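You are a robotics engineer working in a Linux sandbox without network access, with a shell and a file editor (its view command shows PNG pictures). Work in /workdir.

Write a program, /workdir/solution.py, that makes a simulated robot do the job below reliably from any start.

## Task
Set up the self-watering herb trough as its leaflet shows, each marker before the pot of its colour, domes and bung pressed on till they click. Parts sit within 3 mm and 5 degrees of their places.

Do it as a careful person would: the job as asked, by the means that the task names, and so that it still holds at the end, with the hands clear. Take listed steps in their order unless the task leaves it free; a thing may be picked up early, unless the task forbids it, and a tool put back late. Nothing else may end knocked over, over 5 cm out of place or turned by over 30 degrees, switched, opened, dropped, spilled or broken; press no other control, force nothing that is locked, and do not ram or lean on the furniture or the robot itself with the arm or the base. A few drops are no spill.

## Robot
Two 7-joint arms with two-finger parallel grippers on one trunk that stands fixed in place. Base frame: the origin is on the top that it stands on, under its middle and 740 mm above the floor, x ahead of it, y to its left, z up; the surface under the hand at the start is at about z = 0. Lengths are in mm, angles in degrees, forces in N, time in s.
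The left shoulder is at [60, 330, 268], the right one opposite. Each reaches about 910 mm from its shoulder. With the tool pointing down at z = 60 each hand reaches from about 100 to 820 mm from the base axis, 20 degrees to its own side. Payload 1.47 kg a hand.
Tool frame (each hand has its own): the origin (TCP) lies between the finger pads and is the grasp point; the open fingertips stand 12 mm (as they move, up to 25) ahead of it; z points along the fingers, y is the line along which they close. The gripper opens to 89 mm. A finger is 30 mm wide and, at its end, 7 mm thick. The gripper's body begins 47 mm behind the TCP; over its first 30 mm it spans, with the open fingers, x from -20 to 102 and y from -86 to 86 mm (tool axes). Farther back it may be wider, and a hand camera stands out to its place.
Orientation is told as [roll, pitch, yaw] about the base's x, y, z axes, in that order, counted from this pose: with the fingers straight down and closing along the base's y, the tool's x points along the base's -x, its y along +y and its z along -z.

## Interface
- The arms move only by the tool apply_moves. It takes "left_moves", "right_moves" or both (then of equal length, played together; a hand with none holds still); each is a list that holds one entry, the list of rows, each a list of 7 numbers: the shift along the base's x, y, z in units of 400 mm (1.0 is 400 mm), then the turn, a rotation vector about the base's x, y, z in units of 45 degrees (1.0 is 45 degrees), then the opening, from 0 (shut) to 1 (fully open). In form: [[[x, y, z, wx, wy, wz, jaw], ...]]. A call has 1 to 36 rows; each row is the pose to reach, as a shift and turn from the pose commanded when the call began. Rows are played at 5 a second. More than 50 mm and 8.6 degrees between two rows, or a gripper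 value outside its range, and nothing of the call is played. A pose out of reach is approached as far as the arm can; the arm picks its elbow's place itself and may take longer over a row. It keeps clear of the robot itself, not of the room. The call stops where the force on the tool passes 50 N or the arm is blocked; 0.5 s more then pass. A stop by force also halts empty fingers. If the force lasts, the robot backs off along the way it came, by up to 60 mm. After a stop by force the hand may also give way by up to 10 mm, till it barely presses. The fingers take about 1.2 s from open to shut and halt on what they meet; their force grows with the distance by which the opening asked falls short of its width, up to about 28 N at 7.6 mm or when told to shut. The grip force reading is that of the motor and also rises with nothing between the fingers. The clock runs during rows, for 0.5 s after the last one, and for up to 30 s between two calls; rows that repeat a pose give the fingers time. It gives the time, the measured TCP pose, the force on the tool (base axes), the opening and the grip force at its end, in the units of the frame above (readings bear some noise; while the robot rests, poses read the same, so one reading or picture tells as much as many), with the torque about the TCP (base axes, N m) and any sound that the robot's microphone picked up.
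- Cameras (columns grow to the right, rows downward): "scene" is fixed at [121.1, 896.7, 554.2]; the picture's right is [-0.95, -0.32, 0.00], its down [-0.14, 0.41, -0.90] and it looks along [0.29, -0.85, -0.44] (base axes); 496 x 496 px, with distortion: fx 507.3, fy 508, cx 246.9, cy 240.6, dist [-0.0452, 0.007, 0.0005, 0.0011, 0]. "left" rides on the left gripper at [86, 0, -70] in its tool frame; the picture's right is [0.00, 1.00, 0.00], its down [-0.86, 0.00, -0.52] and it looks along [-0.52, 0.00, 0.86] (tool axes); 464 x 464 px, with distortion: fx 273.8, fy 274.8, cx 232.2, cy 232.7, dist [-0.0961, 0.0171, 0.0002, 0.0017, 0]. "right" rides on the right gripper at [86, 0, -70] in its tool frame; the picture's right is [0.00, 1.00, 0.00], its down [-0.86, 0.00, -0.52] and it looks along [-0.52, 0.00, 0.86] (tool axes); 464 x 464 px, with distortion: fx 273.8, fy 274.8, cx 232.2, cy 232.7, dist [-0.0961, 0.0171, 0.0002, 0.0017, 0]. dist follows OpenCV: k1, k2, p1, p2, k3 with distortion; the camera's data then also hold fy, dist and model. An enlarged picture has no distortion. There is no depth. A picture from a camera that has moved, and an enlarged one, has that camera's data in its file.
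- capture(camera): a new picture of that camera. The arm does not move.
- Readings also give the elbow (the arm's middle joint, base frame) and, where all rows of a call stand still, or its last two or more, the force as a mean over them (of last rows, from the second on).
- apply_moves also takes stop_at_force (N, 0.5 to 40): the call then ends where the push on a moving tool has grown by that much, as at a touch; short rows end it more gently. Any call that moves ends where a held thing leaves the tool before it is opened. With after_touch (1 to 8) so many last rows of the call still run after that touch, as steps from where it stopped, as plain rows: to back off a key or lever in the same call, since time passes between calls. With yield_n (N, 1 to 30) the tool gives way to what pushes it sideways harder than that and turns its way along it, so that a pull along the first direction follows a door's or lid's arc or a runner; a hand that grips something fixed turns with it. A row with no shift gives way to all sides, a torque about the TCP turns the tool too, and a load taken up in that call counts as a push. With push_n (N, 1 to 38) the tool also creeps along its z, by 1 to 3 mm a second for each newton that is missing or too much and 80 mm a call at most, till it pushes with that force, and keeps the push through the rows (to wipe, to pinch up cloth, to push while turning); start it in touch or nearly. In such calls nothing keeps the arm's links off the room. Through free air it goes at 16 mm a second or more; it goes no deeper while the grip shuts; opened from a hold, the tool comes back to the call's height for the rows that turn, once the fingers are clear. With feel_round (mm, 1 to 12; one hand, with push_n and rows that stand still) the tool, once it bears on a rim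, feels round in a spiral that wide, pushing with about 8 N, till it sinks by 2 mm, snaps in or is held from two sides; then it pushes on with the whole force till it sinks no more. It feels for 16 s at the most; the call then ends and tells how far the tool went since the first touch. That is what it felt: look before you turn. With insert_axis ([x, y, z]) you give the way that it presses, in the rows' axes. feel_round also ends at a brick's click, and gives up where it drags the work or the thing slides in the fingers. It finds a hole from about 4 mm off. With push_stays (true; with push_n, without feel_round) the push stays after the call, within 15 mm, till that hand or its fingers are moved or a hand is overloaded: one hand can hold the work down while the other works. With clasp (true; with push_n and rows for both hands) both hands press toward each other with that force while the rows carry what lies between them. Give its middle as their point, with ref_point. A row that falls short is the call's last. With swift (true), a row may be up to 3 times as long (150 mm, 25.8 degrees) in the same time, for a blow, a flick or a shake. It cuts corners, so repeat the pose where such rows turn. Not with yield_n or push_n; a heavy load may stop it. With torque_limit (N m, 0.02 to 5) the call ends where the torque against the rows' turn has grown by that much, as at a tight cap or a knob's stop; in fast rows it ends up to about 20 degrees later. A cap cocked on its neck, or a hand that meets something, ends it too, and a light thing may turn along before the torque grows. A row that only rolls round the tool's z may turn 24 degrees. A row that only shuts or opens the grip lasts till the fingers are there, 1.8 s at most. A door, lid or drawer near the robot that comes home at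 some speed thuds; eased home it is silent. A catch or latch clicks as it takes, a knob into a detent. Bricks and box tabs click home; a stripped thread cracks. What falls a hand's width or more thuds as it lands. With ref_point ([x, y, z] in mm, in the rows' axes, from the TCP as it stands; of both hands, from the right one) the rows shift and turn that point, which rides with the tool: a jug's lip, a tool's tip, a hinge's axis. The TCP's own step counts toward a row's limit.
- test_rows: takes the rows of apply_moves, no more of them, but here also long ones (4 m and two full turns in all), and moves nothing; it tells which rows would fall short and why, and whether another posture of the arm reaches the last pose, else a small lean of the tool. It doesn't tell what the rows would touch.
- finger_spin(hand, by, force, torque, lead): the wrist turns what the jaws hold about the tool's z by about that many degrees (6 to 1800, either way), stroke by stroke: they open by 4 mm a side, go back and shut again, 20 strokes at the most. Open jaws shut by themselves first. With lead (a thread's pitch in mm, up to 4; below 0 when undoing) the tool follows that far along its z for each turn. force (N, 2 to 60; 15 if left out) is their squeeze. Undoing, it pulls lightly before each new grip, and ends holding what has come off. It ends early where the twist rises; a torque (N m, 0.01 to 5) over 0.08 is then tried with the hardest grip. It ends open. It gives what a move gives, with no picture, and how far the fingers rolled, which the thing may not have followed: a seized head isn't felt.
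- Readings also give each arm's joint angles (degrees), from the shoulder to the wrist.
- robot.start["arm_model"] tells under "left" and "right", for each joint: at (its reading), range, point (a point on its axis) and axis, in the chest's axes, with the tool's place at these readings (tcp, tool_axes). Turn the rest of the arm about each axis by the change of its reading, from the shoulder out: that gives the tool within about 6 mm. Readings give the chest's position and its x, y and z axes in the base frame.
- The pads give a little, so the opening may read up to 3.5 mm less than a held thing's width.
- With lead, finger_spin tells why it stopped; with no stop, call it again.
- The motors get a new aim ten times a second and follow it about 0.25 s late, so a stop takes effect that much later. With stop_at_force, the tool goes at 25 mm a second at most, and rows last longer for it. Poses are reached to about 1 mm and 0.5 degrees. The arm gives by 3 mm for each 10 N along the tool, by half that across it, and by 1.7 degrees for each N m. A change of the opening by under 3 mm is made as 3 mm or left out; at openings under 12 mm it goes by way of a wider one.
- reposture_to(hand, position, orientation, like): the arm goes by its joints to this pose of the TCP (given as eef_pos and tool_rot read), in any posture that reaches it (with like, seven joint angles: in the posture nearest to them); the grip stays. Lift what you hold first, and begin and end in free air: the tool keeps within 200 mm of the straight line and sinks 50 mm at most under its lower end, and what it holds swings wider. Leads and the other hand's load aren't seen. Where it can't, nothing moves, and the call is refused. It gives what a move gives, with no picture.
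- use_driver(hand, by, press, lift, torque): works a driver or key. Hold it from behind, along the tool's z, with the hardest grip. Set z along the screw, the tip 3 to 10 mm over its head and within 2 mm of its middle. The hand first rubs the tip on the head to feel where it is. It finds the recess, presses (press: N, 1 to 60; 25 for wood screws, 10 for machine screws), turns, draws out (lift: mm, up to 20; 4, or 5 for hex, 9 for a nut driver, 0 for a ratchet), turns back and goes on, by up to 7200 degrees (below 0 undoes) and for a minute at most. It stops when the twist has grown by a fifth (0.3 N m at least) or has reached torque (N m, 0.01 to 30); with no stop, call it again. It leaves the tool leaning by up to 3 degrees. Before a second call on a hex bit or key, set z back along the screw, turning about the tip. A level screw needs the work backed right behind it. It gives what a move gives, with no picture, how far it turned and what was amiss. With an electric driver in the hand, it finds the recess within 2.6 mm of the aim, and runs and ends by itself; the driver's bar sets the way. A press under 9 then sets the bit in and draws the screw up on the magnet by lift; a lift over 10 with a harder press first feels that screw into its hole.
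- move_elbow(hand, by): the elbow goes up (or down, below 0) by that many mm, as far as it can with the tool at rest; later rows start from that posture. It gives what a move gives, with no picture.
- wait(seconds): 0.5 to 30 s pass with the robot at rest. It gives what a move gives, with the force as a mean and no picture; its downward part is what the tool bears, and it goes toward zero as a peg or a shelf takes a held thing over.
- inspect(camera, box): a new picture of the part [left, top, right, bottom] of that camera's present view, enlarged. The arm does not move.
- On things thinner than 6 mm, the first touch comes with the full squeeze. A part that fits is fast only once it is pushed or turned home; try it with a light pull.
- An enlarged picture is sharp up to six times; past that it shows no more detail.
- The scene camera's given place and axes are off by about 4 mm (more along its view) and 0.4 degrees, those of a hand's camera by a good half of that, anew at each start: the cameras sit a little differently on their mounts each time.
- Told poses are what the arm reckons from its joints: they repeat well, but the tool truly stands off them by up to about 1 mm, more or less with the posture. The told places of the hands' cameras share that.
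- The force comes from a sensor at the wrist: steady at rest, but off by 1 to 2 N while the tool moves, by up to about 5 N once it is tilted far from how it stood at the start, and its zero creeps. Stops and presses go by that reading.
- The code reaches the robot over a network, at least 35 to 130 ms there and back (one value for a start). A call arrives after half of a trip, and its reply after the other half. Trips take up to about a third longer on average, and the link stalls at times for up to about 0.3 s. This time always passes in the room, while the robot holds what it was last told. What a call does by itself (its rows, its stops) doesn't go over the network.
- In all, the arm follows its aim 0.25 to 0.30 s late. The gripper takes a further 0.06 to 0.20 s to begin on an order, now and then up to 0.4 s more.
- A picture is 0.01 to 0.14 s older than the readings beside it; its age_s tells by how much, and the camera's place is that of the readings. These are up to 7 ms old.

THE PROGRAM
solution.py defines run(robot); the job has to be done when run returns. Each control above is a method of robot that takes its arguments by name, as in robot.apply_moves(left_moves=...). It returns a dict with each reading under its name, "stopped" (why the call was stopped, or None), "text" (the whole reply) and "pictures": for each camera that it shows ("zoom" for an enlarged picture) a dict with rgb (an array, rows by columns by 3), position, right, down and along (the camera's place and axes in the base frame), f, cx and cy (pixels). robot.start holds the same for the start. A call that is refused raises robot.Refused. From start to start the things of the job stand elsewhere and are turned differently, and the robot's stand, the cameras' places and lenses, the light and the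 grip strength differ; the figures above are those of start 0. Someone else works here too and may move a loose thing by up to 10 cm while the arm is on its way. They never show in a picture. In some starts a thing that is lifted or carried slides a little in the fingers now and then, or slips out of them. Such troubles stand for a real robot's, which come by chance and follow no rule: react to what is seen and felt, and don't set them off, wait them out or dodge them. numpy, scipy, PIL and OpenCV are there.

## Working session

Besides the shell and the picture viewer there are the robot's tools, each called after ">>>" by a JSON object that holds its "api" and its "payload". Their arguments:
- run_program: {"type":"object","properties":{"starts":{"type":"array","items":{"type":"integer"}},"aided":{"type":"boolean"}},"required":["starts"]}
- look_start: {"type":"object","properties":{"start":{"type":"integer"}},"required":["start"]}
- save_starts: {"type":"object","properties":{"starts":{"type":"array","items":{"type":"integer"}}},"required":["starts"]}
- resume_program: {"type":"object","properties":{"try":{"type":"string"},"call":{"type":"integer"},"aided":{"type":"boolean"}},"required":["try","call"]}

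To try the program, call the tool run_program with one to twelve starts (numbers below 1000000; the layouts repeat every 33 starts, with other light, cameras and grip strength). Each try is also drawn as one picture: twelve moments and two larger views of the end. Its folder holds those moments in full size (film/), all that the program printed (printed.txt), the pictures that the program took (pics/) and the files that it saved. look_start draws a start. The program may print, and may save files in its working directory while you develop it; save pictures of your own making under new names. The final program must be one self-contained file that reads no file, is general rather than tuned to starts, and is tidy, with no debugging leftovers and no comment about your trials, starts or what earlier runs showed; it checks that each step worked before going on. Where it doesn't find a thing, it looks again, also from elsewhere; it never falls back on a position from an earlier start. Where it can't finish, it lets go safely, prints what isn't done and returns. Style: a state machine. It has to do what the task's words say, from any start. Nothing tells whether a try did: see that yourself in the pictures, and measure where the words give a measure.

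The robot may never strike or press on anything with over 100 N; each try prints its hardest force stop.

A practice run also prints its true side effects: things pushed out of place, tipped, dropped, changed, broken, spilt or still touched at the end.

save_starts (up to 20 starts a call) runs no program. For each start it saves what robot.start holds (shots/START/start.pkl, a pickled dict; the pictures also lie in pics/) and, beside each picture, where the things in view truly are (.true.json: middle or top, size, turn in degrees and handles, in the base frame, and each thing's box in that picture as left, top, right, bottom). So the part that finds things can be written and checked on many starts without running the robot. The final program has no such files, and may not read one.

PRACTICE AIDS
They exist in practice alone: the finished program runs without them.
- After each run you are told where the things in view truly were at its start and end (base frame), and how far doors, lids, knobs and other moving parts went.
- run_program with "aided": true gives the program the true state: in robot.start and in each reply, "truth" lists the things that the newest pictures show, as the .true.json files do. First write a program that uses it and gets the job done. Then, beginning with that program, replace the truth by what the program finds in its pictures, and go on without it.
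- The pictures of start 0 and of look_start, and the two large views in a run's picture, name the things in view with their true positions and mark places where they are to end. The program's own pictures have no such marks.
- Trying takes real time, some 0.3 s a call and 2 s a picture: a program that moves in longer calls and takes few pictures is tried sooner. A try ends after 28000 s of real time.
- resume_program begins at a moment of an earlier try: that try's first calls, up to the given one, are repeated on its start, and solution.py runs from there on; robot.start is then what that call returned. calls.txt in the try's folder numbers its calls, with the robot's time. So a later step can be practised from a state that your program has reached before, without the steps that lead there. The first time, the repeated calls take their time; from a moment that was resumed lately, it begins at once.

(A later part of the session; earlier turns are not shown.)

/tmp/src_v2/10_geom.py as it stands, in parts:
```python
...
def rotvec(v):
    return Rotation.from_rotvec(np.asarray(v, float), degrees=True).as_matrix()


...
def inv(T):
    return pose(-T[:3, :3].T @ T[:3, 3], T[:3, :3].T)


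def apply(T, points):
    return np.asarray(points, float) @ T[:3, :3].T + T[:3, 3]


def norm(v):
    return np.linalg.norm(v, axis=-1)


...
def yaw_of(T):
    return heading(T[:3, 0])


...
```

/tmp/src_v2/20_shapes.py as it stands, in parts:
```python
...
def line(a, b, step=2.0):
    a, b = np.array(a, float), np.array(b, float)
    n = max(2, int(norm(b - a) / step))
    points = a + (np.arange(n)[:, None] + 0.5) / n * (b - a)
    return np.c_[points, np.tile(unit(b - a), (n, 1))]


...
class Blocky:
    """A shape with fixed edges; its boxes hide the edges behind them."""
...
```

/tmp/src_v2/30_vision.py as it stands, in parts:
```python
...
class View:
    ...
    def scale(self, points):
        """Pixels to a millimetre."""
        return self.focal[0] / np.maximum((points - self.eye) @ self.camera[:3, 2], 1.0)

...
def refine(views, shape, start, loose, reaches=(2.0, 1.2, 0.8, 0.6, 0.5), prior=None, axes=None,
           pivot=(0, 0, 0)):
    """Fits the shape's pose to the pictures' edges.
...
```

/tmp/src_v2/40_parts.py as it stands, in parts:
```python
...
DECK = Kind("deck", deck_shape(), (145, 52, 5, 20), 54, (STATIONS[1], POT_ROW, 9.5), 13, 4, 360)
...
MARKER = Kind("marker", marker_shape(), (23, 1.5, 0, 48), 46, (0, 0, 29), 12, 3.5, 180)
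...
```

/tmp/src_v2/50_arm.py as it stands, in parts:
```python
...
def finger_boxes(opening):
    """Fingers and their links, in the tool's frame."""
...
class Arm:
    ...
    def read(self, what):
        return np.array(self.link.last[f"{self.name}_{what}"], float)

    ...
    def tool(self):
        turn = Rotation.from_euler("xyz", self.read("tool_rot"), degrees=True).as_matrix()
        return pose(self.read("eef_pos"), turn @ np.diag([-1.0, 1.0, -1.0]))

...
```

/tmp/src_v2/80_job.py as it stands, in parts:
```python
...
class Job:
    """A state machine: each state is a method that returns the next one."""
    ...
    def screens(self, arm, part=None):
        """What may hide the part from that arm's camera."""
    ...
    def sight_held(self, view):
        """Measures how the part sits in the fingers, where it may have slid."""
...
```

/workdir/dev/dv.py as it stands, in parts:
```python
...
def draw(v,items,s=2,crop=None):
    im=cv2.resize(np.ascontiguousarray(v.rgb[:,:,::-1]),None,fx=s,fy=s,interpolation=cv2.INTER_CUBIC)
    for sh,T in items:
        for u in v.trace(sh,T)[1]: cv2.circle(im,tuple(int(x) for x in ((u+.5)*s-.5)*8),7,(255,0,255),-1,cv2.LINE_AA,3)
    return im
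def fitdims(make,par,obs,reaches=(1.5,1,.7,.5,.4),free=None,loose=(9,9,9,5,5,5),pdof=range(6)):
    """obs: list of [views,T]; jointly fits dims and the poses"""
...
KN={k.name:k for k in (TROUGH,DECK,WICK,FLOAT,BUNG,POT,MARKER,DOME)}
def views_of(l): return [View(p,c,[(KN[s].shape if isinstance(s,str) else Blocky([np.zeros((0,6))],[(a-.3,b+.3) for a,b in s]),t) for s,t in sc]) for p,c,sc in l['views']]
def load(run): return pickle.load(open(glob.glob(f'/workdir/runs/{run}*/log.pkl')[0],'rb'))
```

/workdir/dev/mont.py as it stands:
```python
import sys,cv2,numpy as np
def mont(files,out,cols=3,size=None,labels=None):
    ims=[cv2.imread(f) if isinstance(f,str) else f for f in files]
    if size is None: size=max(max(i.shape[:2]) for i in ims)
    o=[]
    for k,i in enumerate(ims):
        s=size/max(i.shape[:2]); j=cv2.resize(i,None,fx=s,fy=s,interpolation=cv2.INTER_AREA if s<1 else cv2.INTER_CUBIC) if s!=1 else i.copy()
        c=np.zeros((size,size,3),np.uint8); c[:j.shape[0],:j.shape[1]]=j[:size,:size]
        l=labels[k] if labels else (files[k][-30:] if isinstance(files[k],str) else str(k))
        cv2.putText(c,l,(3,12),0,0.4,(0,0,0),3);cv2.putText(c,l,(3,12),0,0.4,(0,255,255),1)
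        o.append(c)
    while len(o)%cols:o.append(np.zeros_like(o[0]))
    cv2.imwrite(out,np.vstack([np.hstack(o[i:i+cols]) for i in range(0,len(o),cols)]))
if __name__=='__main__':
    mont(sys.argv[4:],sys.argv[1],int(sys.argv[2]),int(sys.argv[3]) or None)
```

```bash
cd /workdir; ls runs; sed -n 1,70p runs/015_start35/log.txt | cut -c1-260; cat dev/dv.py
```

```text
002_start1
004_start0
005_start0
006_start0
007_start3
008_start0
008_start10
008_start17
008_start3
009_start8
010_start0
011_start0
012_start0
013_start0
014_start34
014_start35
014_start37
014_start38
014_start39
014_start40
015_start0
015_start34
015_start35
   stock True trough(197,-81,-106) deck(396,-71,-88) leaflet(595,-77,-90) basilpot(559,258,0) mintpot(166,433,0) thymepot(467,203,0) dome(527,-471,-0) dome(423,-269,-0) dome(57,-560,0) float(364,178,0) bung(473,-380,-0) basilmarker(322,-508,109) mintmarker(269
== deck t=44.9 right cost 1.19 w 54 lean -0 polar [450.  39. -22.] [311.  60. -61.] q [-26. -34.   1. 119.   1.  95.  -1.]
   sight deck #0 at [396.6 -71.4  -0.6] d [ 0.5 -0.2 -0.6] [ 0.1 -0.1 -0. ] sc 0.96 sh 0.99 TRUE err [ 0.6  0.6 -0.6] tilt 0.2/0
     r 62.0 n1 {'stop_at_force': 8} err [ 0.2 -0.1  0.4] [-0.1 -0.1  0.2] F [ 0.  -0.1  0. ] op 69.9 0.0
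   slid deck #0 at [395.5 -71.8  68.5] d [-0.3 -0.1 -0.2] [ 0.2 -0.2  0. ] sc 0.86 sh 0.96 TRUE err [ 0.6  0.1 -0.5] tilt 0.4/0
   held deck #1 at [395.5 -71.8  68.5] d [-0.3 -0.1 -0.2] [ 0.2 -0.2  0. ] sc 0.86 sh 0.96 TRUE err [ 0.6  0.1 -0.5] tilt 0.4/0
   sight trough #2 at [196.7 -80.4  -0.6] d [-0.1  0.1 -0.6] [-0.1 -0.1  0.1] sc 0.81 sh 0.96 TRUE err [ 0.7  0.6 -1.1] tilt 0.1/0
   slid deck #2 at [197.3 -80.9 108.1] d [-0.3 -0.  -0.2] [ 0.1 -0.2  0. ] sc 0.84 sh 0.94 TRUE err [ 0.3  0.1 -0.9] tilt 0.1/0
   held deck #3 at [197.3 -80.9 108.1] d [-0.3 -0.  -0.2] [ 0.1 -0.2  0. ] sc 0.84 sh 0.94 TRUE err [ 0.3  0.1 -0.9] tilt 0.1/0
   slid deck #3 at [196.7 -81.1  60. ] d [-0.3 -0.  -0.2] [ 0.1 -0.2  0. ] sc 0.86 sh 0.94 TRUE err [-0.3 -0.  -1. ] tilt 0.1/0
   held deck #4 at [196.7 -81.1  60. ] d [-0.3 -0.  -0.2] [ 0.1 -0.2  0. ] sc 0.86 sh 0.94 TRUE err [-0.3 -0.  -1. ] tilt 0.1/0
     r 72.7 n11 {'stop_at_force': 11} err [-0.   0.7 17.3] [0.  0.  0.2] F [-0.2  0.  -2.1] op 52.0 27.8 stopped in row 7 (right hand): the force on the tool changed by as much as was asked; the commanded pose now lies on the row's line, as far along as the to
   in [ 0.   0.7 13.3]
     r 75.6 n1 {'push_n': 10, 'feel_round': 3, 'insert_axis': [0, 0, -1]} err [ 0.5 -0.2 -6. ] [ 2.7 -0.5 -0.2] F [-0.3  0.3 -2.5] op 52.0 28.1 the right tool went since the first touch: [-0.2, -1.1, -5.7] stopped in row 3 (right hand): it sank and bears again
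     r 76.8 n4 {'stop_at_force': 11} err [0.4 0.6 9.1] [0. 0. 0.] F [-0.2  0.2 -1.3] op 52.0 28.1 stopped in row 3 (right hand): the force on the tool changed by as much as was asked; the commanded pose now lies on the row's line, as far along as the tool got
   in [1.2 2.7 6.1]
  >>> insert -> check_grip t=78.4
  >>> check_grip -> carry t=79.5
   sight trough #5 at [196.7 -80.5  -1.1] d [-0.  -0.  -0.5] [-0.1 -0.  -0. ] sc 0.82 sh 0.97 TRUE err [ 0.6  0.6 -1.6] tilt 0.2/0
   slid deck #5 at [196.9 -81.  108. ] d [-0.3 -0.   0.2] [ 0.  -0.4 -0. ] sc 0.84 sh 0.93 TRUE err [-0.1  0.1 -1. ] tilt 0.4/0
   held deck #6 at [196.9 -81.  108. ] d [-0.4 -0.   0.2] [ 0.  -0.4 -0. ] sc 0.84 sh 0.93 TRUE err [-0.1  0.1 -1. ] tilt 0.4/0
   slid deck #6 at [196.4 -80.7  59.9] d [-0.4 -0.   0.2] [ 0.  -0.4 -0. ] sc 0.85 sh 0.93 TRUE err [ 0.3  0.3 -0.1] tilt 0.4/0
   held deck #7 at [196.3 -80.7  59.9] d [-0.4 -0.   0.2] [ 0.  -0.4 -0. ] sc 0.85 sh 0.93 TRUE err [ 0.3  0.3 -0.1] tilt 0.4/0
     r 85.7 n11 {'stop_at_force': 11} err [0.3 0.4 4.8] [0.2 0.2 0.1] F [-0.2  0.  -1.9] op 52.0 27.4 stopped in row 11 (right hand): the force on the tool changed by as much as was asked; the commanded pose now lies on the row's line, as far along as the tool
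   in [0.2 0.5 0.8]
   sight deck #8 at [196.9 -79.7  39.4] d [0.3 0.6 0.6] [ 0.2 -0.1  0.1] sc 0.92 sh 0.96 TRUE err [-0.1  0.3 -0.6] tilt 0.2/0
   off [0.2 0.6 0.6]
== wick t=98.8 left cost 0.43 w 14 lean -0 polar [236.  -5. -10.] [363. -61.  -1.] q [-43. -14.  -2. 103.  -0.  90.   0.]
   sight wick #9 at [295.2 310.9   4.8] d [ 0.1 -0.2 -0.2] [ 0.1  0.1 -0. ] sc 0.72 sh 0.91 TRUE err [ 0.3 -0.2 -0.7] tilt 0.1/0
     l 106.9 n1 {'stop_at_force': 8} err [-0.5  0.2  0.1] [-0.1 -0.2 -0.1] F [-0.1 -0.1  0.3] op 30.0 0.0
   slid wick #9 at [295.5 310.7  75.5] d [-0.1  0.1  0.3] [-0.1  0.6 -0. ] sc 0.76 sh 0.88 TRUE err [ 0.8 -0.2 -0. ] tilt 0.6/0
   held wick #10 at [295.3 310.8  75.2] d [-0.3  0.1  0.1] [-0.1  0.5 -0. ] sc 0.76 sh 0.89 TRUE err [ 0.6 -0.2 -0.3] tilt 0.5/0
   sight deck #11 at [196.9 -80.5  38.8] d [ 0.  -0.7 -0.6] [ 0.1  0.2 -0.1] sc 0.89 sh 0.95 TRUE err [-0.1 -0.5 -1.2] tilt 0.1/0
   slid wick #11 at [239.3  13.8 102.5] d [-0.1  0.2  0.1] [ 0.2  0.4 -0. ] sc 0.71 sh 0.92 TRUE err [ 0.1 -0.1 -0. ] tilt 0.3/1
   held wick #12 at [239.3  13.8 102.4] d [-0.1  0.2  0.1] [ 0.2  0.4 -0. ] sc 0.72 sh 0.91 TRUE err [ 0.1 -0.1 -0.1] tilt 0.4/1
   slid wick #12 at [238.8  13.9  54.1] d [-0.2  0.6 -0.8] [-0.1  0.1 -0. ] sc 0.79 sh 0.93 TRUE err [ 0.6  0.  -1.4] tilt 0.5/1
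   held wick #13 at [239.   13.5  55. ] d [-0.1  0.2  0.1] [ 0.2  0.4 -0. ] sc 0.77 sh 0.91 TRUE err [ 1.  -0.5 -0.5] tilt 0.2/1
   sight deck #14 at [197.  -80.6  39.2] d [ 0.1 -0.2  0.4] [-0.1  0.   0. ] sc 0.85 sh 0.94 TRUE err [ 0.1 -0.6 -0.8] tilt 0.0/0
     l 121.6 n22 {'stop_at_force': 11} err [ 1.1 -1.   4.5] [ 0.1 -0.1  0. ] F [0.3 0.1 1.2] op 14.0 24.7 stopped in row 23 (left hand): the force on the tool changed by as much as was asked; the commanded pose now lies on the row's line, as far along as the t
   in [ 1.3 -0.9  0.5]
   sight wick #15 at [239.4  14.    7.3] d [0.4 0.6 0. ] [ 0.5  0.  -0. ] sc 0.72 sh 0.96 TRUE err [ 0.5 -0.3 -1.2] tilt 0.5/0
   off [0.5 0.1 0. ]
== wick t=124.9 left cost 0.48 w 14 lean -0 polar [266. -14.  -1.] [422. -68.   7.] q [  8. -23.  52. 145.  23.  52. -19.]
   sight wick #16 at [318.3 266.7   4.9] d [ 0.2 -0.1 -0.1] [-0.  -0.1 -0. ] sc 0.69 sh 0.94 TRUE err [ 0.2 -0.3 -0.6] tilt 0.1/0
     l 132.7 n1 {'stop_at_force': 8} err [-0.3 -0.  -0. ] [ 0.1  0.2 -0.1] F [-0.2 -0.2  0.5] op 29.6 0.1
   slid wick #16 at [317.8 266.7  74. ] d [-0.6 -0.2 -1. ] [-0.3 -0.1  0. ] sc 0.75 sh 0.80 TRUE err [-0.3 -0.1 -0.5] tilt 0.4/0
   held wick #17 at [318.2 266.6  74.6] d [-0.2 -0.3 -0.3] [-0.4  0.1  0. ] sc 0.73 sh 0.82 TRUE err [ 0.2 -0.2  0.1] tilt 0.4/0
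   sight deck #18 at [197.2 -80.3  38.8] d [ 0.1  0.3 -0.5] [ 0.1  0.1 -0.1] sc 0.88 sh 0.94 TRUE err [ 0.2  0.7 -1.2] tilt 0.2/0
   slid wick #18 at [216.7 -61.6 102. ] d [-0.4  0.1 -0.6] [-0.2  0.2  0. ] sc 0.71 sh 0.81 TRUE err [-0.2 -0.4 -0.5] tilt 0.4/0
   held wick #19 at [216.8 -61.8 102.4] d [-0.3 -0.1 -0.2] [-0.1  0.5  0. ] sc 0.74 sh 0.87 TRUE err [ 0.  -0.7 -0.1] tilt 0.5/0
   slid wick #19 at [217.6 -60.3  53.8] d [-0.5  0.4 -1.3] [-0.5  0.2 -0. ] sc 0.74 sh 0.85 TRUE err [ 0.5  0.9 -1.7] tilt 0.3/0
   held wick #20 at [217.9 -60.8  54.9] d [-0.3 -0.1 -0.1] [-0.2  0.5  0. ] sc 0.73 sh 0.88 TRUE err [ 0.9  0.1 -0.6] tilt 0.1/0
   sight deck #21 at [197.  -80.4  38.7] d [-0.2 -0.1 -0.1] [0.  0.1 0. ] sc 0.83 sh 0.86 TRUE err [ 0.   0.6 -1.3] tilt 0.2/0
     l 147.5 n21 {'stop_at_force': 11} err [ 0.5 -1.7  4.9] [-0.1 -0.   0.2] F [0.  0.7 1. ] op 14.0 20.3 stopped in row 22 (left hand): the force on the tool changed by as much as was asked; the commanded pose now lies on the row's line, as far along as the t
   in [ 0.6 -1.8  0.9]
   sight wick #22 at [216.8 -61.1   7. ] d [-0.3  0.1  0.3] [ 0.6  0.1 -0. ] sc 0.68 sh 0.98 TRUE err [-0.1  0.5 -1.6] tilt 0.8/1
   off [-0.2 -0.5  0.3]
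== wick t=158.6 right cost 0.61 w 14 lean -0 polar [620.  63.  12.] [236.  55.   4.] q [-43. -14.  -1. 103.  -1.  91.   0.]
     r 168.0 n41  err [ 50.1 -46.1 251.4] [ 0.1 -0.6 -6.8] F [0. 0. 0.] op 30.0 0.1 right hand out of reach, approached as far as the arm can: row 33 (row 33: the arm is stretched; short by 10.0 mm and 1.0 degrees)
   sight wick #23 at [340. 222.   5.] d [-1.  -0.5  0. ] [-0.5  1.3 -0. ] sc 0.66 sh 0.81 TRUE err [-0.3  0.3 -0.5] tilt 1.4/0
     r 172.6 n1 {'stop_at_force': 8} err [ 0.5 -0.4 -0.6] [ 0.1  0.2 -0.1] F [-0.1 -0.1  0.2] op 30.0 0.1
   slid wick #23 at [340.7 222.4  74.6] d [-0.5 -0.3 -0.9] [ 0.4  0.3 -0. ] sc 0.75 sh 0.79 TRUE err [-0.1  0.1 -0.9] tilt 0.6/0
   held wick #24 at [340.8 222.7  75.2] d [-0.4  0.  -0.3] [0.2 0.4 0. ] sc 0.74 sh 0.79 TRUE err [-0.   0.6 -0.3] tilt 0.4/0
   sight deck #25 at [197.  -80.5  39.7] d [ 0.  -0.2  1. ] [ 0.1 -0.1 -0.2] sc 0.85 sh 0.98 TRUE err [-0.   0.4 -0.3] tilt 0.3/0
   slid wick #25 at [ 194.4 -137.3  100.2] d [-0.7 -0.5 -1.6] [ 0.8 -0.   0. ] sc 0.75 sh 0.79 TRUE err [-0.9 -0.5 -1.3] tilt 0.6/0
   held wick #26 at [ 194.7 -136.7  101.3] d [-0.4  0.1 -0.5] [0.4 0.2 0. ] sc 0.72 sh 0.76 TRUE err [-0.4  0.3 -0.2] tilt 0.1/0
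   slid wick #26 at [ 195.5 -136.5   55.1] d [-0.5 -0.2 -1. ] [0.5 0.1 0. ] sc 0.74 sh 0.76 TRUE err [ 0.3  0.2 -1.4] tilt 0.5/0
   held wick #27 at [ 195.7 -136.1   55.9] d [-0.3  0.2 -0.2] [0.4 0.4 0. ] sc 0.74 sh 0.78 TRUE err [ 0.8  0.8 -0.6] tilt 0.3/0
   sight deck #28 at [197.3 -80.6  40. ] d [ 0.3 -0.   0.3] [-0.1 -0.1  0.1] sc 0.80 sh 0.93 TRUE err [ 0.3  0.4 -0. ] tilt 0.3/0
     r 188.0 n21 {'stop_at_force': 11} err [1.2 1.4 4.2] [ 0.  -0.1  0.2] F [-2.1 -1.5 10.1] op 14.0 19.7
"""dev helpers on top of the sources"""
import sys,pickle,glob,json
sys.path.insert(0,'/workdir/dev')
for f in sorted(glob.glob('/workdir/src/[0-9]*.py')): exec(compile(open(f).read(),f,'exec'))
from mont import mont
from scipy.optimize import least_squares
np.set_printoptions(precision=2,suppress=True,linewidth=200)
_a=np.radians(31.12); NOM=pose((85.6,0,-69.8),np.array([[0,1,0],[-np.cos(_a),0,-np.sin(_a)],[-np.sin(_a),0,np.cos(_a)]]).T)
def told(p):
    u,s,vt=np.linalg.svd(np.array([p['right'],p['down'],p['along']]).T); return pose(p['position'],u@vt)
def draw(v,items,s=2,crop=None):
    im=cv2.resize(np.ascontiguousarray(v.rgb[:,:,::-1]),None,fx=s,fy=s,interpolation=cv2.INTER_CUBIC)
    for sh,T in items:
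        for u in v.trace(sh,T)[1]: cv2.circle(im,tuple(int(x) for x in ((u+.5)*s-.5)*8),7,(255,0,255),-1,cv2.LINE_AA,3)
    return im
def fitdims(make,par,obs,reaches=(1.5,1,.7,.5,.4),free=None,loose=(9,9,9,5,5,5),pdof=range(6)):
    """obs: list of [views,T]; jointly fits dims and the poses"""
    free=free or list(par); par=dict(par); pdof=list(pdof)
    for reach in reaches:
        sh=make(par); A=[];B=[]
        for oi,(views,T) in enumerate(obs):
            for v in views:
                eye=apply(inv(T),v.eye); e0=sh.outline(eye)
                pts,uv,n=v.trace(sh,T)
                if len(pts)<10: continue
                loc=apply(inv(T),pts); sc=np.median(v.scale(pts))
                off,ok=nearest_edges(v,uv,n,max(1.2,reach*sc))
                pull=np.stack([((v.project(pts+.1*a)-uv)*n).sum(1)*10 for a in np.eye(3)],1)
                J=np.zeros((len(pts),len(free)+6*len(obs)))
                from scipy.spatial import cKDTree
                for k,name in enumerate(free):
                    p2=dict(par);p2[name]+=.002; e2=make(p2).outline(eye)[:,:3]
                    d,i=cKDTree(e2).query(loc); D=(e2[i]-loc)/.002; D[d>.01]=0
                    J[:,k]=((D@T[:3,:3].T)*pull).sum(1)
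                J[:,len(free)+6*oi:len(free)+6*oi+6]=np.c_[pull,np.cross(pts-T[:3,3],pull)*np.pi/180]*np.isin(np.arange(6),pdof)
                A.append(J[ok]/sc);B.append(off[ok]/sc)
        A=np.vstack(A);B=np.concatenate(B);x=np.zeros(A.shape[1])
        for _ in range(8):
            w=1/(1+((B-A@x)/(.25*reach))**2); x=np.linalg.solve((A.T*w)@A+.05*np.eye(len(x)),(A.T*w)@B)
        for k,name in enumerate(free): par[name]+=x[k]
        for oi,o in enumerate(obs): d=x[len(free)+6*oi:][:6]; o[1]=moved(o[1],d[:3],d[3:])
    print({k:round(float(v),2) for k,v in par.items()},'med',np.median(np.abs(B-A@x)).round(3))
    return par
KN={k.name:k for k in (TROUGH,DECK,WICK,FLOAT,BUNG,POT,MARKER,DOME)}
def views_of(l): return [View(p,c,[(KN[s].shape if isinstance(s,str) else Blocky([np.zeros((0,6))],[(a-.3,b+.3) for a,b in s]),t) for s,t in sc]) for p,c,sc in l['views']]
def load(run): return pickle.load(open(glob.glob(f'/workdir/runs/{run}*/log.pkl')[0],'rb'))
```

```bash
cd /workdir; grep -h -E "(held|sight) marker" runs/015_start*/log.txt | sed -E 's/at \[[^]]*\]//' | cut -c1-200 | head -70
```

```text
   sight marker #58  d [-0.1 -0.5 -1.2] [ 0.1 -0.2 -0.8] sc 0.93 sh 0.99 TRUE err [-1.2  0.6 -1.2] tilt 0.3/1
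   held marker #59  d [-0.4  0.  -0.7] [ 0.6 -2.2  0.2] sc 0.94 sh 0.99 TRUE err [-1.9 -0.5 -1.9] tilt 2.4/1
   held marker #61  d [ 0.5 -0.1 -0.7] [-0.1  2.1  0.4] sc 0.92 sh 0.99 TRUE err [ 1.4  1.1 -2.3] tilt 0.4/1
   held marker #62  d [ 0.3 -0.1 -0.6] [-0.1  2.1  0. ] sc 0.86 sh 0.97 TRUE err [ 1.5  0.4 -2.1] tilt 0.4/1
   sight marker #64  d [-1.5  0.2 -1.3] [ 0.  -2.7  0.3] sc 0.81 sh 0.91 TRUE err [-1.2  0.3 -2.3] tilt 2.7/6
   sight marker #65  d [-0.   0.3 -1.2] [-0.2  0.8 -0.1] sc 0.94 sh 0.99 TRUE err [-0.7  0.1 -1.2] tilt 0.9/0
   held marker #66  d [-1.1 -0.3 -0.7] [ 0.1 -0.9  0. ] sc 0.92 sh 0.99 TRUE err [-2.  -0.1 -2.2] tilt 0.9/0
   held marker #68  d [ 1.2 -0.  -0.8] [ 0.1  0.8 -0.1] sc 0.91 sh 0.99 TRUE err [ 1.1  1.  -2.6] tilt 0.4/1
   held marker #69  d [ 0.7  0.  -0.7] [0.2 1.4 0.1] sc 0.86 sh 0.98 TRUE err [ 0.5  0.8 -2.1] tilt 0.6/1
   sight marker #71  d [ 0.7  0.3 -1.2] [ 0.1 -3.6 -0.2] sc 0.94 sh 0.99 TRUE err [ 1.  1. -2.] tilt 3.6/3
   sight marker #72  d [ 1.2  2.3 -0.9] [-0.2  0.7 -0. ] sc 0.95 sh 0.99 TRUE err [-1.1  0.2 -0.9] tilt 0.7/0
   held marker #73  d [-0.6 -0.1 -0.9] [ 0.2 -1.1  0. ] sc 0.93 sh 0.99 TRUE err [-2.4 -0.4 -1.8] tilt 1.2/0
   held marker #75  d [ 0.9  0.  -1. ] [0.1 1.  0.2] sc 0.90 sh 0.99 TRUE err [ 0.8  0.8 -2.4] tilt 0.2/1
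   held marker #76  d [ 0.3 -0.  -0.9] [ 0.   1.6 -0.3] sc 0.85 sh 0.96 TRUE err [ 1.4  0.4 -1.9] tilt 0.6/1
   sight marker #78  d [ 1.3  0.1 -0.8] [-0.2 -6.   0. ] sc 0.91 sh 0.99 TRUE err [-0.   0.4 -1.7] tilt 5.9/6
   sight marker #60  d [-0.3 -0.  -0.9] [ 0.1 -0.6  1.5] sc 0.93 sh 0.99 TRUE err [-0.7  0.4 -0.9] tilt 0.6/1
   held marker #61  d [-0.8 -0.4 -1.6] [-0.1 -1.8 -0.2] sc 0.87 sh 0.95 TRUE err [-1.8 -0.1 -2.8] tilt 2.0/1
   held marker #63  d [ 1.   0.2 -1.6] [ 0.4  1.6 -0.1] sc 0.79 sh 0.99 TRUE err [ 1.9  0.2 -2.7] tilt 0.3/0
   held marker #64  d [ 0.8  0.3 -1.4] [ 0.4  1.6 -0. ] sc 0.85 sh 1.00 TRUE err [ 1.8 -0.1 -2.8] tilt 0.8/1
   held marker #67  d [ 0.9  0.2 -1.4] [ 0.3  1.7 -0. ] sc 0.83 sh 1.00 TRUE err [ 2.   0.1 -2.4] tilt 0.8/1
   held marker #68  d [ 0.7  0.2 -1.3] [ 0.3  1.9 -0.1] sc 0.86 sh 0.98 TRUE err [ 2.3  0.6 -2.2] tilt 0.6/1
   sight marker #70  d [-0.9  0.2  0. ] [-0.2 -0.3 -0.1] sc 0.93 sh 0.99 TRUE err [ 0.8 -0.  -1.1] tilt 0.2/0
   sight marker #71  d [ 0.4 -1.1 -1. ] [-0.1  0.6  0.8] sc 0.92 sh 0.95 TRUE err [-0.5 -0.1 -1. ] tilt 0.6/0
   held marker #72  d [-1.1 -0.2 -1.6] [ 0.  -0.5  0.3] sc 0.89 sh 1.00 TRUE err [-1.5  0.1 -2.7] tilt 0.6/0
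   held marker #74  d [ 1.3  0.  -1.8] [0.1 0.5 0.2] sc 0.75 sh 0.95 TRUE err [ 1.9  0.4 -2.2] tilt 0.2/0
   held marker #75  d [ 1.2 -0.1 -1.6] [-0.   0.5  0.2] sc 0.88 sh 0.95 TRUE err [ 1.4  0.  -2.8] tilt 0.0/0
   sight marker #77  d [-1.2 -0.2 -0.3] [-0.1 -0.1 -0.3] sc 0.94 sh 0.99 TRUE err [ 1.1  0.6 -1.4] tilt 0.3/0
   sight marker #78  d [ 1.6  0.4 -1. ] [-0.1  0.5 -2.5] sc 0.93 sh 0.98 TRUE err [ 0.2  0.6 -1. ] tilt 0.5/0
   held marker #79  d [-1.5 -0.3 -1.9] [ 0.  -0.5  0.1] sc 0.93 sh 1.00 TRUE err [-1.8  0.3 -2.9] tilt 0.4/0
   held marker #81  d [ 1.3  0.1 -1.7] [0.2 0.8 0. ] sc 0.81 sh 0.97 TRUE err [ 1.9  0.4 -3.2] tilt 0.3/1
   held marker #82  d [ 1.2  0.  -1.7] [ 0.1  0.9 -0.1] sc 0.87 sh 0.96 TRUE err [ 2.2 -0.5 -3.2] tilt 0.2/1
   sight marker #84  d [ 0.2  0.4 -1. ] [-0.1 -1.8  0.2] sc 0.90 sh 0.98 TRUE err [ 0.7  0.1 -1.7] tilt 2.0/2
   sight marker #61  d [ 0.2 -0.2 -0.9] [ 0.1 -0.5  1.3] sc 0.95 sh 1.00 TRUE err [-0.1 -0.5 -0.9] tilt 0.5/1
   held marker #62  d [-0.5 -0.3 -1.2] [ 0.7 -2.3 -0.2] sc 0.94 sh 1.00 TRUE err [-1.7 -1.  -2.7] tilt 2.6/1
   held marker #64  d [ 0.3 -0.1 -1.2] [ 0.8  2.7 -0.4] sc 0.93 sh 0.98 TRUE err [ 1.9 -0.6 -1.9] tilt 0.6/1
   held marker #65  d [ 0.4 -0.  -1. ] [ 0.7  2.  -0. ] sc 0.87 sh 0.99 TRUE err [ 2.2 -0.6 -1.4] tilt 0.5/2
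   sight marker #67  d [ 1.2 -1.9 -0.4] [ 0.2  0.6 -0.1] sc 0.90 sh 0.98 TRUE err [ 0.9  0.2 -0.9] tilt 0.9/2
   sight marker #68  d [-0.7 -0.1 -1.1] [-0.1  0.4  0.2] sc 0.94 sh 0.98 TRUE err [ 0.1 -0.8 -1.1] tilt 0.5/0
   held marker #69  d [-1.2 -0.3 -1.3] [ 0.2 -0.6  0.2] sc 0.90 sh 0.95 TRUE err [-1.9 -1.1 -2.5] tilt 0.6/0
   held marker #71  d [ 1.1 -0.5 -1.1] [-0.   0.5  0.1] sc 0.76 sh 0.99 TRUE err [ 1.1 -0.1 -1.9] tilt 0.2/0
   held marker #72  d [ 1.  -0.4 -1.2] [0.1 0.8 0.1] sc 0.91 sh 0.93 TRUE err [ 1.5  0.  -2.5] tilt 0.5/0
   sight marker #74  d [-0.2  0.6 -0.5] [1.7 4.9 0.2] sc 0.92 sh 0.98 TRUE err [ 1.   0.1 -1. ] tilt 5.3/6
   sight marker #75  d [ 1.3  0.5 -1. ] [-0.3  0.4 -4. ] sc 0.93 sh 0.98 TRUE err [ 0.3 -0.  -1. ] tilt 0.5/0
   held marker #76  d [-1.3 -0.5 -1.4] [ 0.  -0.3 -0.1] sc 0.94 sh 0.98 TRUE err [-1.5 -0.5 -2.5] tilt 0.1/0
   held marker #78  d [ 1.2 -0.3 -1.5] [ 0.1  0.7 -0.3] sc 0.84 sh 0.95 TRUE err [ 1.6 -0.3 -2.3] tilt 0.4/0
   held marker #79  d [ 1.  -0.3 -1.4] [ 0.2  0.8 -0.4] sc 0.79 sh 0.98 TRUE err [ 2.1 -0.6 -3. ] tilt 0.5/0
   sight marker #81  d [ 0.7 -0.2 -0.7] [ 0.1 -0.6  1. ] sc 0.90 sh 0.99 TRUE err [ 0.8 -0.6 -1.3] tilt 0.3/0
```

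```bash
cd /workdir; cat > /tmp/fm.py <<'E'
exec(open('/workdir/dev/dv.py').read())
def make(p):
    edges=[]
    for y in (-p['t'],p['t']):
        edges+=[line((-22,y,p['top']),(22,y,p['top']),1),line((-4,y,p['bot']),(4,y,p['bot']),1)]
        for s in(-1,1):
            edges+=[line((s*p['w'],y,27),(s*p['w'],y,47),1),line((s*7,y,p['low']),(s*22,y,p['low']),1),line((s*p['s'],y,2),(s*p['s'],y,26),1)]
    return Blocky(edges,[((-p['w'],-p['t'],p['low']),(p['w'],p['t'],p['top'])),((-p['s'],-p['t'],0),(p['s'],p['t'],27))])
par=dict(t=1.5,top=48,bot=0,w=23,low=26,s=6.05)
for r in ('015_start0','015_start34','015_start35'):
    L=[l for l in load(r) if l.get('kind')=='marker']
    print(r,L[0]['truth'])
    for tag in('held','sight'):
        obs=[]
        for l in L:
            if l['tag']!=tag: continue
            obs.append([views_of(l),l['T']])
        print(tag,len(obs)); fitdims(make,par,obs,free=['t','bot','low','s','top'])
E
python /tmp/fm.py
```

```text
015_start0 {'name': 'basil marker', 'centre': [202.0, -347.0, 29.0], 'size': [46.0, 3.0, 48.0], 'yaw': -78.0, 'tilt': 1, 'foot_top_z': [5.0, 53.0]}
held 9
{'t': 1.45, 'top': 48.06, 'bot': 0.25, 'w': 23.0, 'low': 26.14, 's': 6.15} med 0.046
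sight 6
{'t': 1.46, 'top': 48.02, 'bot': -0.0, 'w': 23.0, 'low': 26.24, 's': 6.11} med 0.04
015_start34 {'name': 'basil marker', 'centre': [283.0, -326.0, 29.0], 'size': [46.0, 3.0, 48.0], 'yaw': -79.0, 'tilt': 1, 'foot_top_z': [5.0, 53.0]}
held 11
{'t': 1.37, 'top': 48.34, 'bot': -0.16, 'w': 23.0, 'low': 26.12, 's': 6.18} med 0.06
sight 6
{'t': 1.43, 'top': 47.92, 'bot': -0.0, 'w': 23.0, 'low': 25.99, 's': 6.09} med 0.033
015_start35 {'name': 'mint marker', 'centre': [269.0, -356.0, 29.0], 'size': [46.0, 3.0, 48.0], 'yaw': -71.0, 'tilt': 1, 'foot_top_z': [5.0, 53.0]}
held 9
{'t': 1.42, 'top': 48.19, 'bot': 0.15, 'w': 23.0, 'low': 26.2, 's': 6.16} med 0.058
sight 6
{'t': 1.46, 'top': 47.86, 'bot': 0.0, 'w': 23.0, 'low': 26.04, 's': 6.07} med 0.03
```

```bash
cd /workdir; cat > /tmp/m2.py <<'E'
exec(open('/workdir/dev/dv.py').read())
L=[l for l in load('015_start34') if l.get('kind')=='marker' and l['tag']=='held']
ims=[]
for l in (L[5],L[7]):
    v=views_of(l)[0]; ims.append(draw(v,[],s=2)); print(v.rgb.shape, v.scale(l['T'][:3,3]), v.eye-l['T'][:3,3])
cv2.imwrite('/tmp/a.png',np.hstack(ims))
E
python /tmp/m2.py
```

```text
(464, 464, 3) 4.352408109899122 [ 85.3   16.24 125.13]
(464, 464, 3) 5.089538142218977 [-87.94   1.24 124.38]
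```

View /tmp/a.png

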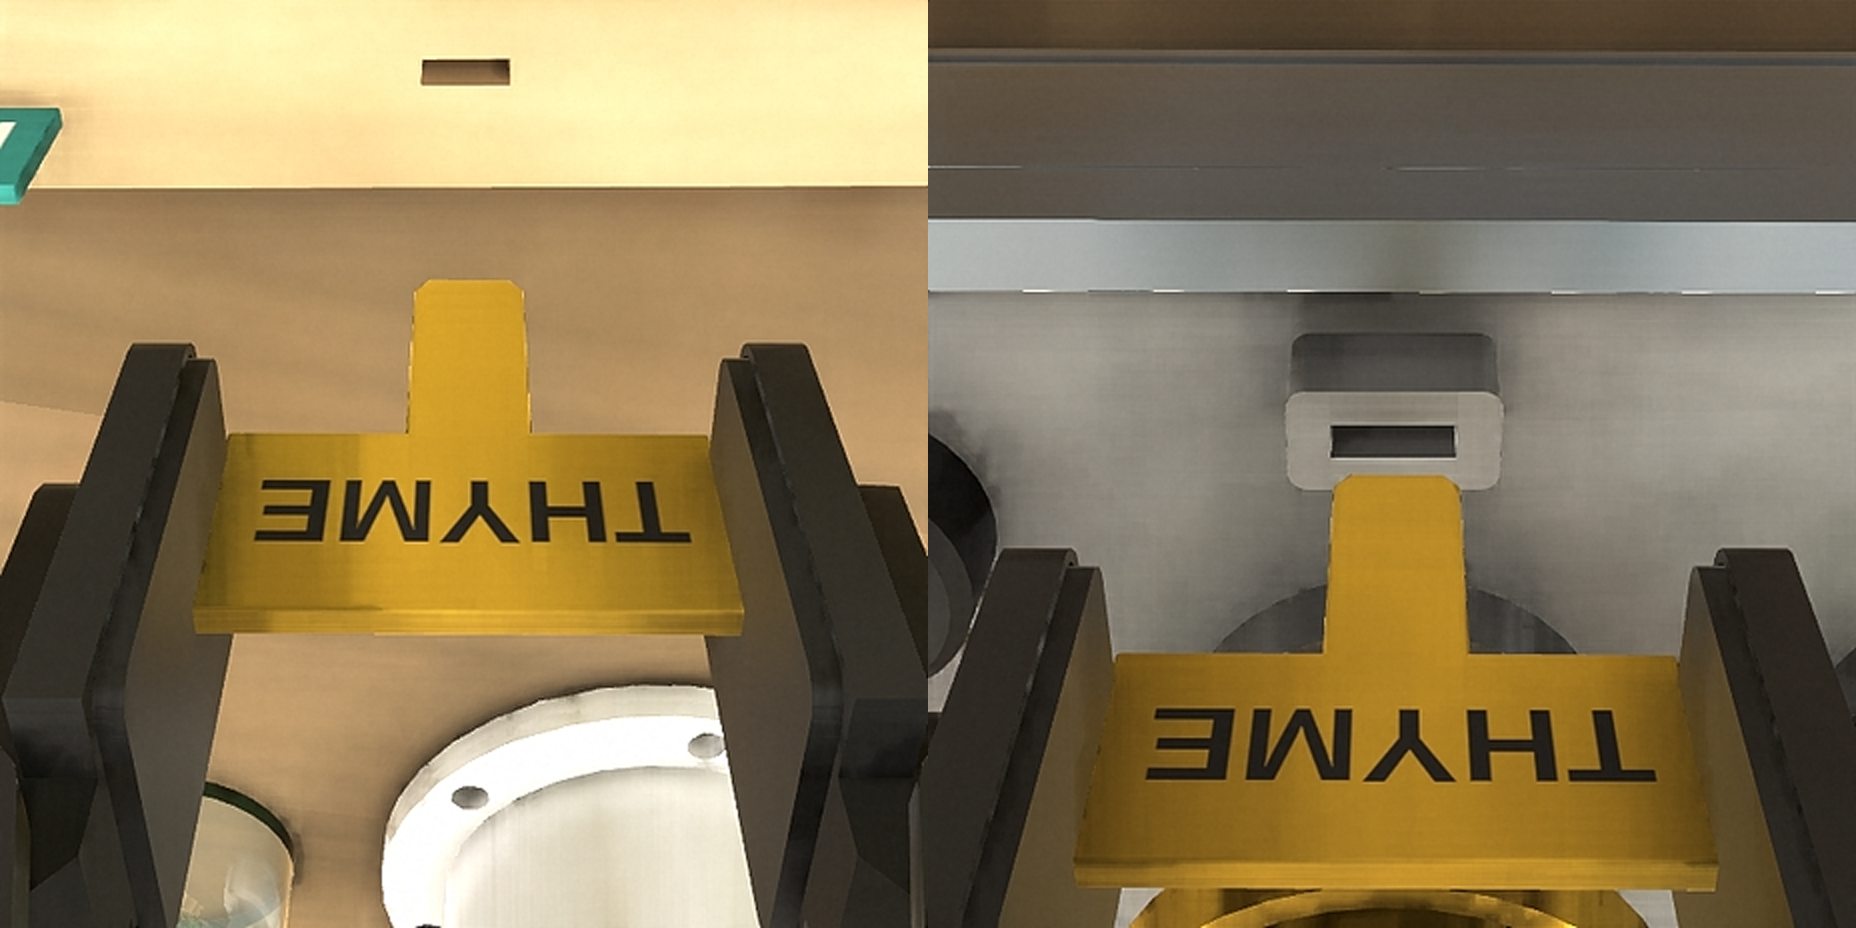

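```bash
cd /workdir; cat > dev/heldtest.py <<'E'
"""re-runs sight_held on logged pictures; usage: heldtest.py runglob [kind]"""
exec(open('/workdir/dev/dv.py').read())
from types import SimpleNamespace as NS
note=lambda *a:None
import collections
def held_errors(runs,kinds=None,inset=2):
    E=collections.defaultdict(list)
    for r in runs:
        for l in pickle.load(open(r+'/log.pkl','rb')):
            if l['tag']!='held' or not l['truth'] or (kinds and l['kind'] not in kinds): continue
            kind=KN[l['kind']]; v=views_of(l)[0]; tool=l['tool']
            op=2*np.abs(v.screens[0][0].boxes[1][0][1]-.3)
            if inset is not None: v.screens[0]=(Blocky([np.zeros((0,6))],finger_boxes(op-inset)),tool)
            g=inv(tool)@l['guess']
            j=NS(part=NS(kind=kind),arm=NS(tool=tool),screens=lambda *a:[],gripped=g,held=g,plan=NS(width=l['width']))
            ok=Job.sight_held(j,v); T=tool@j.held
            e=apply(T,(0,0,kind.size[3]/2))-l['truth']['centre']; eg=apply(l['guess'],(0,0,kind.size[3]/2))-l['truth']['centre']
            A=rotvec((0,0,yaw_of(tool)))
            E[kind.name].append(np.r_[e@A,eg@A,ok,j.gripped is not g])
    for k,e in E.items():
        e=np.array(e); print(f"{k:7}",len(e),'fit',e[:,:3].mean(0),e[:,:3].std(0),'prior',e[:,3:6].mean(0),e[:,3:6].std(0),'ok',e[:,6].mean().round(2),'slid',e[:,7].sum())
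if __name__=='__main__':
    for inset in eval(sys.argv[2]): print(inset); held_errors(sorted(glob.glob(sys.argv[1])),sys.argv[3:],inset)
E
time python dev/heldtest.py 'runs/015*' '(None,2)'
```

```text
None
deck    11 fit [ 0.29 -0.09 -0.73] [0.65 0.26 0.26] prior [ 0.15 -0.07 -0.59] [0.64 0.26 0.26] ok 1.0 slid 0.0
wick    27 fit [ 0.25 -0.25 -0.57] [0.54 0.55 0.38] prior [ 0.52 -0.31 -0.22] [0.4  0.53 0.32] ok 1.0 slid 0.0
float   9 fit [ 0.4  -0.17 -0.4 ] [0.43 0.55 0.35] prior [ 0.3  -0.29 -0.2 ] [0.4  0.54 0.3 ] ok 1.0 slid 0.0
bung    9 fit [-0.54  0.21 -0.99] [0.67 0.55 0.45] prior [ 0.08  0.26 -0.31] [0.67 0.57 0.25] ok 1.0 slid 0.0
pot     27 fit [0.13 0.01 0.3 ] [0.33 0.57 0.38] prior [0.   0.03 0.18] [0.36 0.57 0.4 ] ok 1.0 slid 0.0
marker  29 fit [-1.71 -0.21 -2.42] [0.45 0.42 0.42] prior [-0.27 -0.21 -1.19] [0.44 0.43 0.33] ok 1.0 slid 0.0
dome    27 fit [ 0.15  0.4  -0.79] [0.35 0.79 0.4 ] prior [ 0.05  0.38 -0.93] [0.43 0.79 0.44] ok 1.0 slid 0.0
2
deck    11 fit [ 0.29 -0.09 -0.72] [0.64 0.26 0.26] prior [ 0.15 -0.07 -0.59] [0.64 0.26 0.26] ok 1.0 slid 0.0
wick    27 fit [ 0.19 -0.29 -0.64] [0.58 0.53 0.42] prior [ 0.52 -0.31 -0.22] [0.4  0.53 0.32] ok 1.0 slid 0.0
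float   9 fit [ 0.51 -0.24 -0.25] [0.44 0.56 0.44] prior [ 0.3  -0.29 -0.2 ] [0.4  0.54 0.3 ] ok 1.0 slid 0.0
bung    9 fit [-0.55  0.22 -1.01] [0.68 0.56 0.45] prior [ 0.08  0.26 -0.31] [0.67 0.57 0.25] ok 1.0 slid 0.0
pot     27 fit [0.17 0.01 0.37] [0.34 0.57 0.35] prior [0.   0.03 0.18] [0.36 0.57 0.4 ] ok 1.0 slid 0.0
marker  29 fit [-1.14 -0.21 -1.87] [0.48 0.42 0.4 ] prior [-0.27 -0.21 -1.19] [0.44 0.43 0.33] ok 1.0 slid 0.0
dome    27 fit [-0.03  0.4  -0.99] [0.34 0.79 0.38] prior [ 0.05  0.38 -0.93] [0.43 0.79 0.44] ok 1.0 slid 0.0
real	0m31.227s
user	0m30.127s
sys	0m1.296s
```

```bash
cd /workdir; cat > /tmp/ray.py <<'E'
exec(open('/workdir/dev/dv.py').read())
import collections
E=collections.defaultdict(list)
for r in sorted(glob.glob(sys.argv[1])):
    for l in pickle.load(open(r+'/log.pkl','rb')):
        if l['tag'] not in('sight','held') or not l['truth']: continue
        kind=KN[l['kind']]; v=views_of(l)
        if l['tag']=='held':
            op=2*np.abs(v[0].screens[0][0].boxes[1][0][1]-.3); v[0].screens[0]=(Blocky([np.zeros((0,6))],finger_boxes(op-2)),l['tool'])
        T,sh=refine(v,kind.shape,l['T'],(5,5,5,1,1,2 if kind.period else 0),(1,.8,.6,.5,.5))
        e=apply(T,(0,0,kind.size[3]/2))-l['truth']['centre']
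        if kind is DECK: e[2]=T[2,3]+10-l['truth']['centre'][2]
        E[l['tag'],kind.name].append(np.r_[e@v[0].camera[:3,:3],norm(v[0].eye-l['truth']['centre'])])
        E[r[-7:],l['tag']].append(E[l['tag'],kind.name][-1])
for k,e in sorted(E.items()):
    e=np.array(e); print(k,len(e),np.median(e,0),e.std(0))
E
python /tmp/ray.py 'runs/015*'
```

```text
('_start0', 'held') 45 [  0.45  -0.58   0.63 122.58] [ 0.99  0.55  1.26 10.16]
('_start0', 'sight') 52 [  0.73  -0.68   0.23 189.61] [ 1.13  0.72  1.09 34.99]
('held', 'bung') 9 [ -0.21   0.15   1.86 128.72] [0.55 0.51 0.85 5.86]
('held', 'deck') 11 [  0.05  -0.42   0.64 132.62] [ 0.26  0.57  0.39 11.8 ]
('held', 'dome') 27 [ -0.13  -0.54   0.77 143.  ] [0.79 0.31 0.39 5.2 ]
('held', 'float') 9 [  0.12  -0.54  -0.23 143.85] [0.56 0.26 0.77 1.7 ]
('held', 'marker') 29 [  0.12   0.01   3.15 130.52] [0.42 0.54 0.78 4.39]
('held', 'pot') 27 [ -0.05   0.08  -0.34 120.3 ] [0.57 0.31 0.45 2.97]
('held', 'wick') 27 [  0.16  -0.58   0.67 141.75] [0.53 0.4  0.77 1.56]
('sight', 'bung') 6 [ -0.09  -0.18   0.25 180.43] [0.42 0.51 0.58 4.52]
('sight', 'deck') 71 [  0.1   -0.51   0.38 219.35] [ 0.67  0.59  0.82 39.16]
('sight', 'dome') 18 [ -0.06  -0.74   1.28 198.51] [0.65 0.32 0.42 6.32]
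('sight', 'float') 6 [  0.51  -0.27   1.23 195.33] [0.68 0.36 0.96 5.64]
('sight', 'marker') 18 [  0.12  -0.26   1.36 181.97] [0.5  0.48 0.34 8.73]
('sight', 'pot') 20 [ -0.05   0.11  -0.07 171.92] [20.44  6.29  3.98  5.09]
('sight', 'trough') 4 [ -0.5   -1.54   1.62 211.09] [1.95 1.31 1.53 9.45]
('sight', 'wick') 18 [  0.15  -0.66   0.5  192.83] [ 0.6   0.34  0.56 57.17]
('start34', 'held') 47 [  0.11  -0.05   1.15 132.47] [0.29 0.39 1.41 8.33]
('start34', 'sight') 56 [  0.08  -0.39   1.19 192.88] [12.63  4.    2.32 35.56]
('start35', 'held') 47 [ -0.05  -0.29   0.52 142.92] [0.31 0.47 1.39 9.07]
('start35', 'sight') 53 [ -0.1   -0.45   0.54 198.73] [ 0.4   0.53  0.69 46.17]
```

```bash
cd /workdir; cat > /tmp/fm2.py <<'E'
__name__='x'
exec(open('/workdir/dev/heldtest.py').read())
def make(p):
    edges=[]
    for y in (-p['t'],p['t']):
        edges+=[line((-22,y,p['top']),(22,y,p['top']),1),line((-4,y,p['bot']),(4,y,p['bot']),1)]
        for s in(-1,1):
            edges+=[line((s*p['w'],y,27),(s*p['w'],y,47),1),line((s*7,y,p['low']),(s*22,y,p['low']),1),line((s*p['s'],y,3),(s*p['s'],y,26),1)]
    return Blocky(edges,[((-p['w'],-p['t'],p['low']),(p['w'],p['t'],p['top'])),((-p['s'],-p['t'],p['bot']),(p['s'],p['t'],27))])
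for ch in (dict(),dict(bot=.8),dict(bot=1.5),dict(bot=1,t=1.4,top=47.8,low=26.1),dict(bot=1,t=1.3,top=47.8,low=26.2,s=6)):
    par=dict(t=1.5,top=48,bot=0,w=23,low=26,s=6.05); par.update(ch)
    MARKER.shape=make(par); print(ch); held_errors(sorted(glob.glob('runs/015*')),['marker'],2)
L=[l for l in load('015_start34') if l.get('kind')=='marker' and l['tag']=='held']
l=L[7]; v=views_of(l)[0]; MARKER.shape=make(dict(t=1.5,top=48,bot=0,w=23,low=26,s=6.05))
im=draw(v,[(MARKER.shape,l['T'])],s=3); cv2.imwrite('/tmp/a.png',im[600:,100:1300])
E
python /tmp/fm2.py
```

```text
{}
marker  29 fit [-1.15 -0.21 -1.88] [0.48 0.42 0.4 ] prior [-0.27 -0.21 -1.19] [0.44 0.43 0.33] ok 1.0 slid 0.0
{'bot': 0.8}
marker  29 fit [-1.21 -0.21 -2.01] [0.6  0.42 0.46] prior [-0.27 -0.21 -1.19] [0.44 0.43 0.33] ok 1.0 slid 0.0
{'bot': 1.5}
marker  29 fit [-1.04 -0.21 -1.8 ] [0.62 0.42 0.48] prior [-0.27 -0.21 -1.19] [0.44 0.43 0.33] ok 1.0 slid 0.0
{'bot': 1, 't': 1.4, 'top': 47.8, 'low': 26.1}
marker  29 fit [-0.23 -0.21 -1.3 ] [0.57 0.42 0.46] prior [-0.27 -0.21 -1.19] [0.44 0.43 0.33] ok 1.0 slid 0.0
{'bot': 1, 't': 1.3, 'top': 47.8, 'low': 26.2, 's': 6}
marker  29 fit [ 0.59 -0.21 -0.68] [0.52 0.42 0.41] prior [-0.27 -0.21 -1.19] [0.44 0.43 0.33] ok 1.0 slid 0.0
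```

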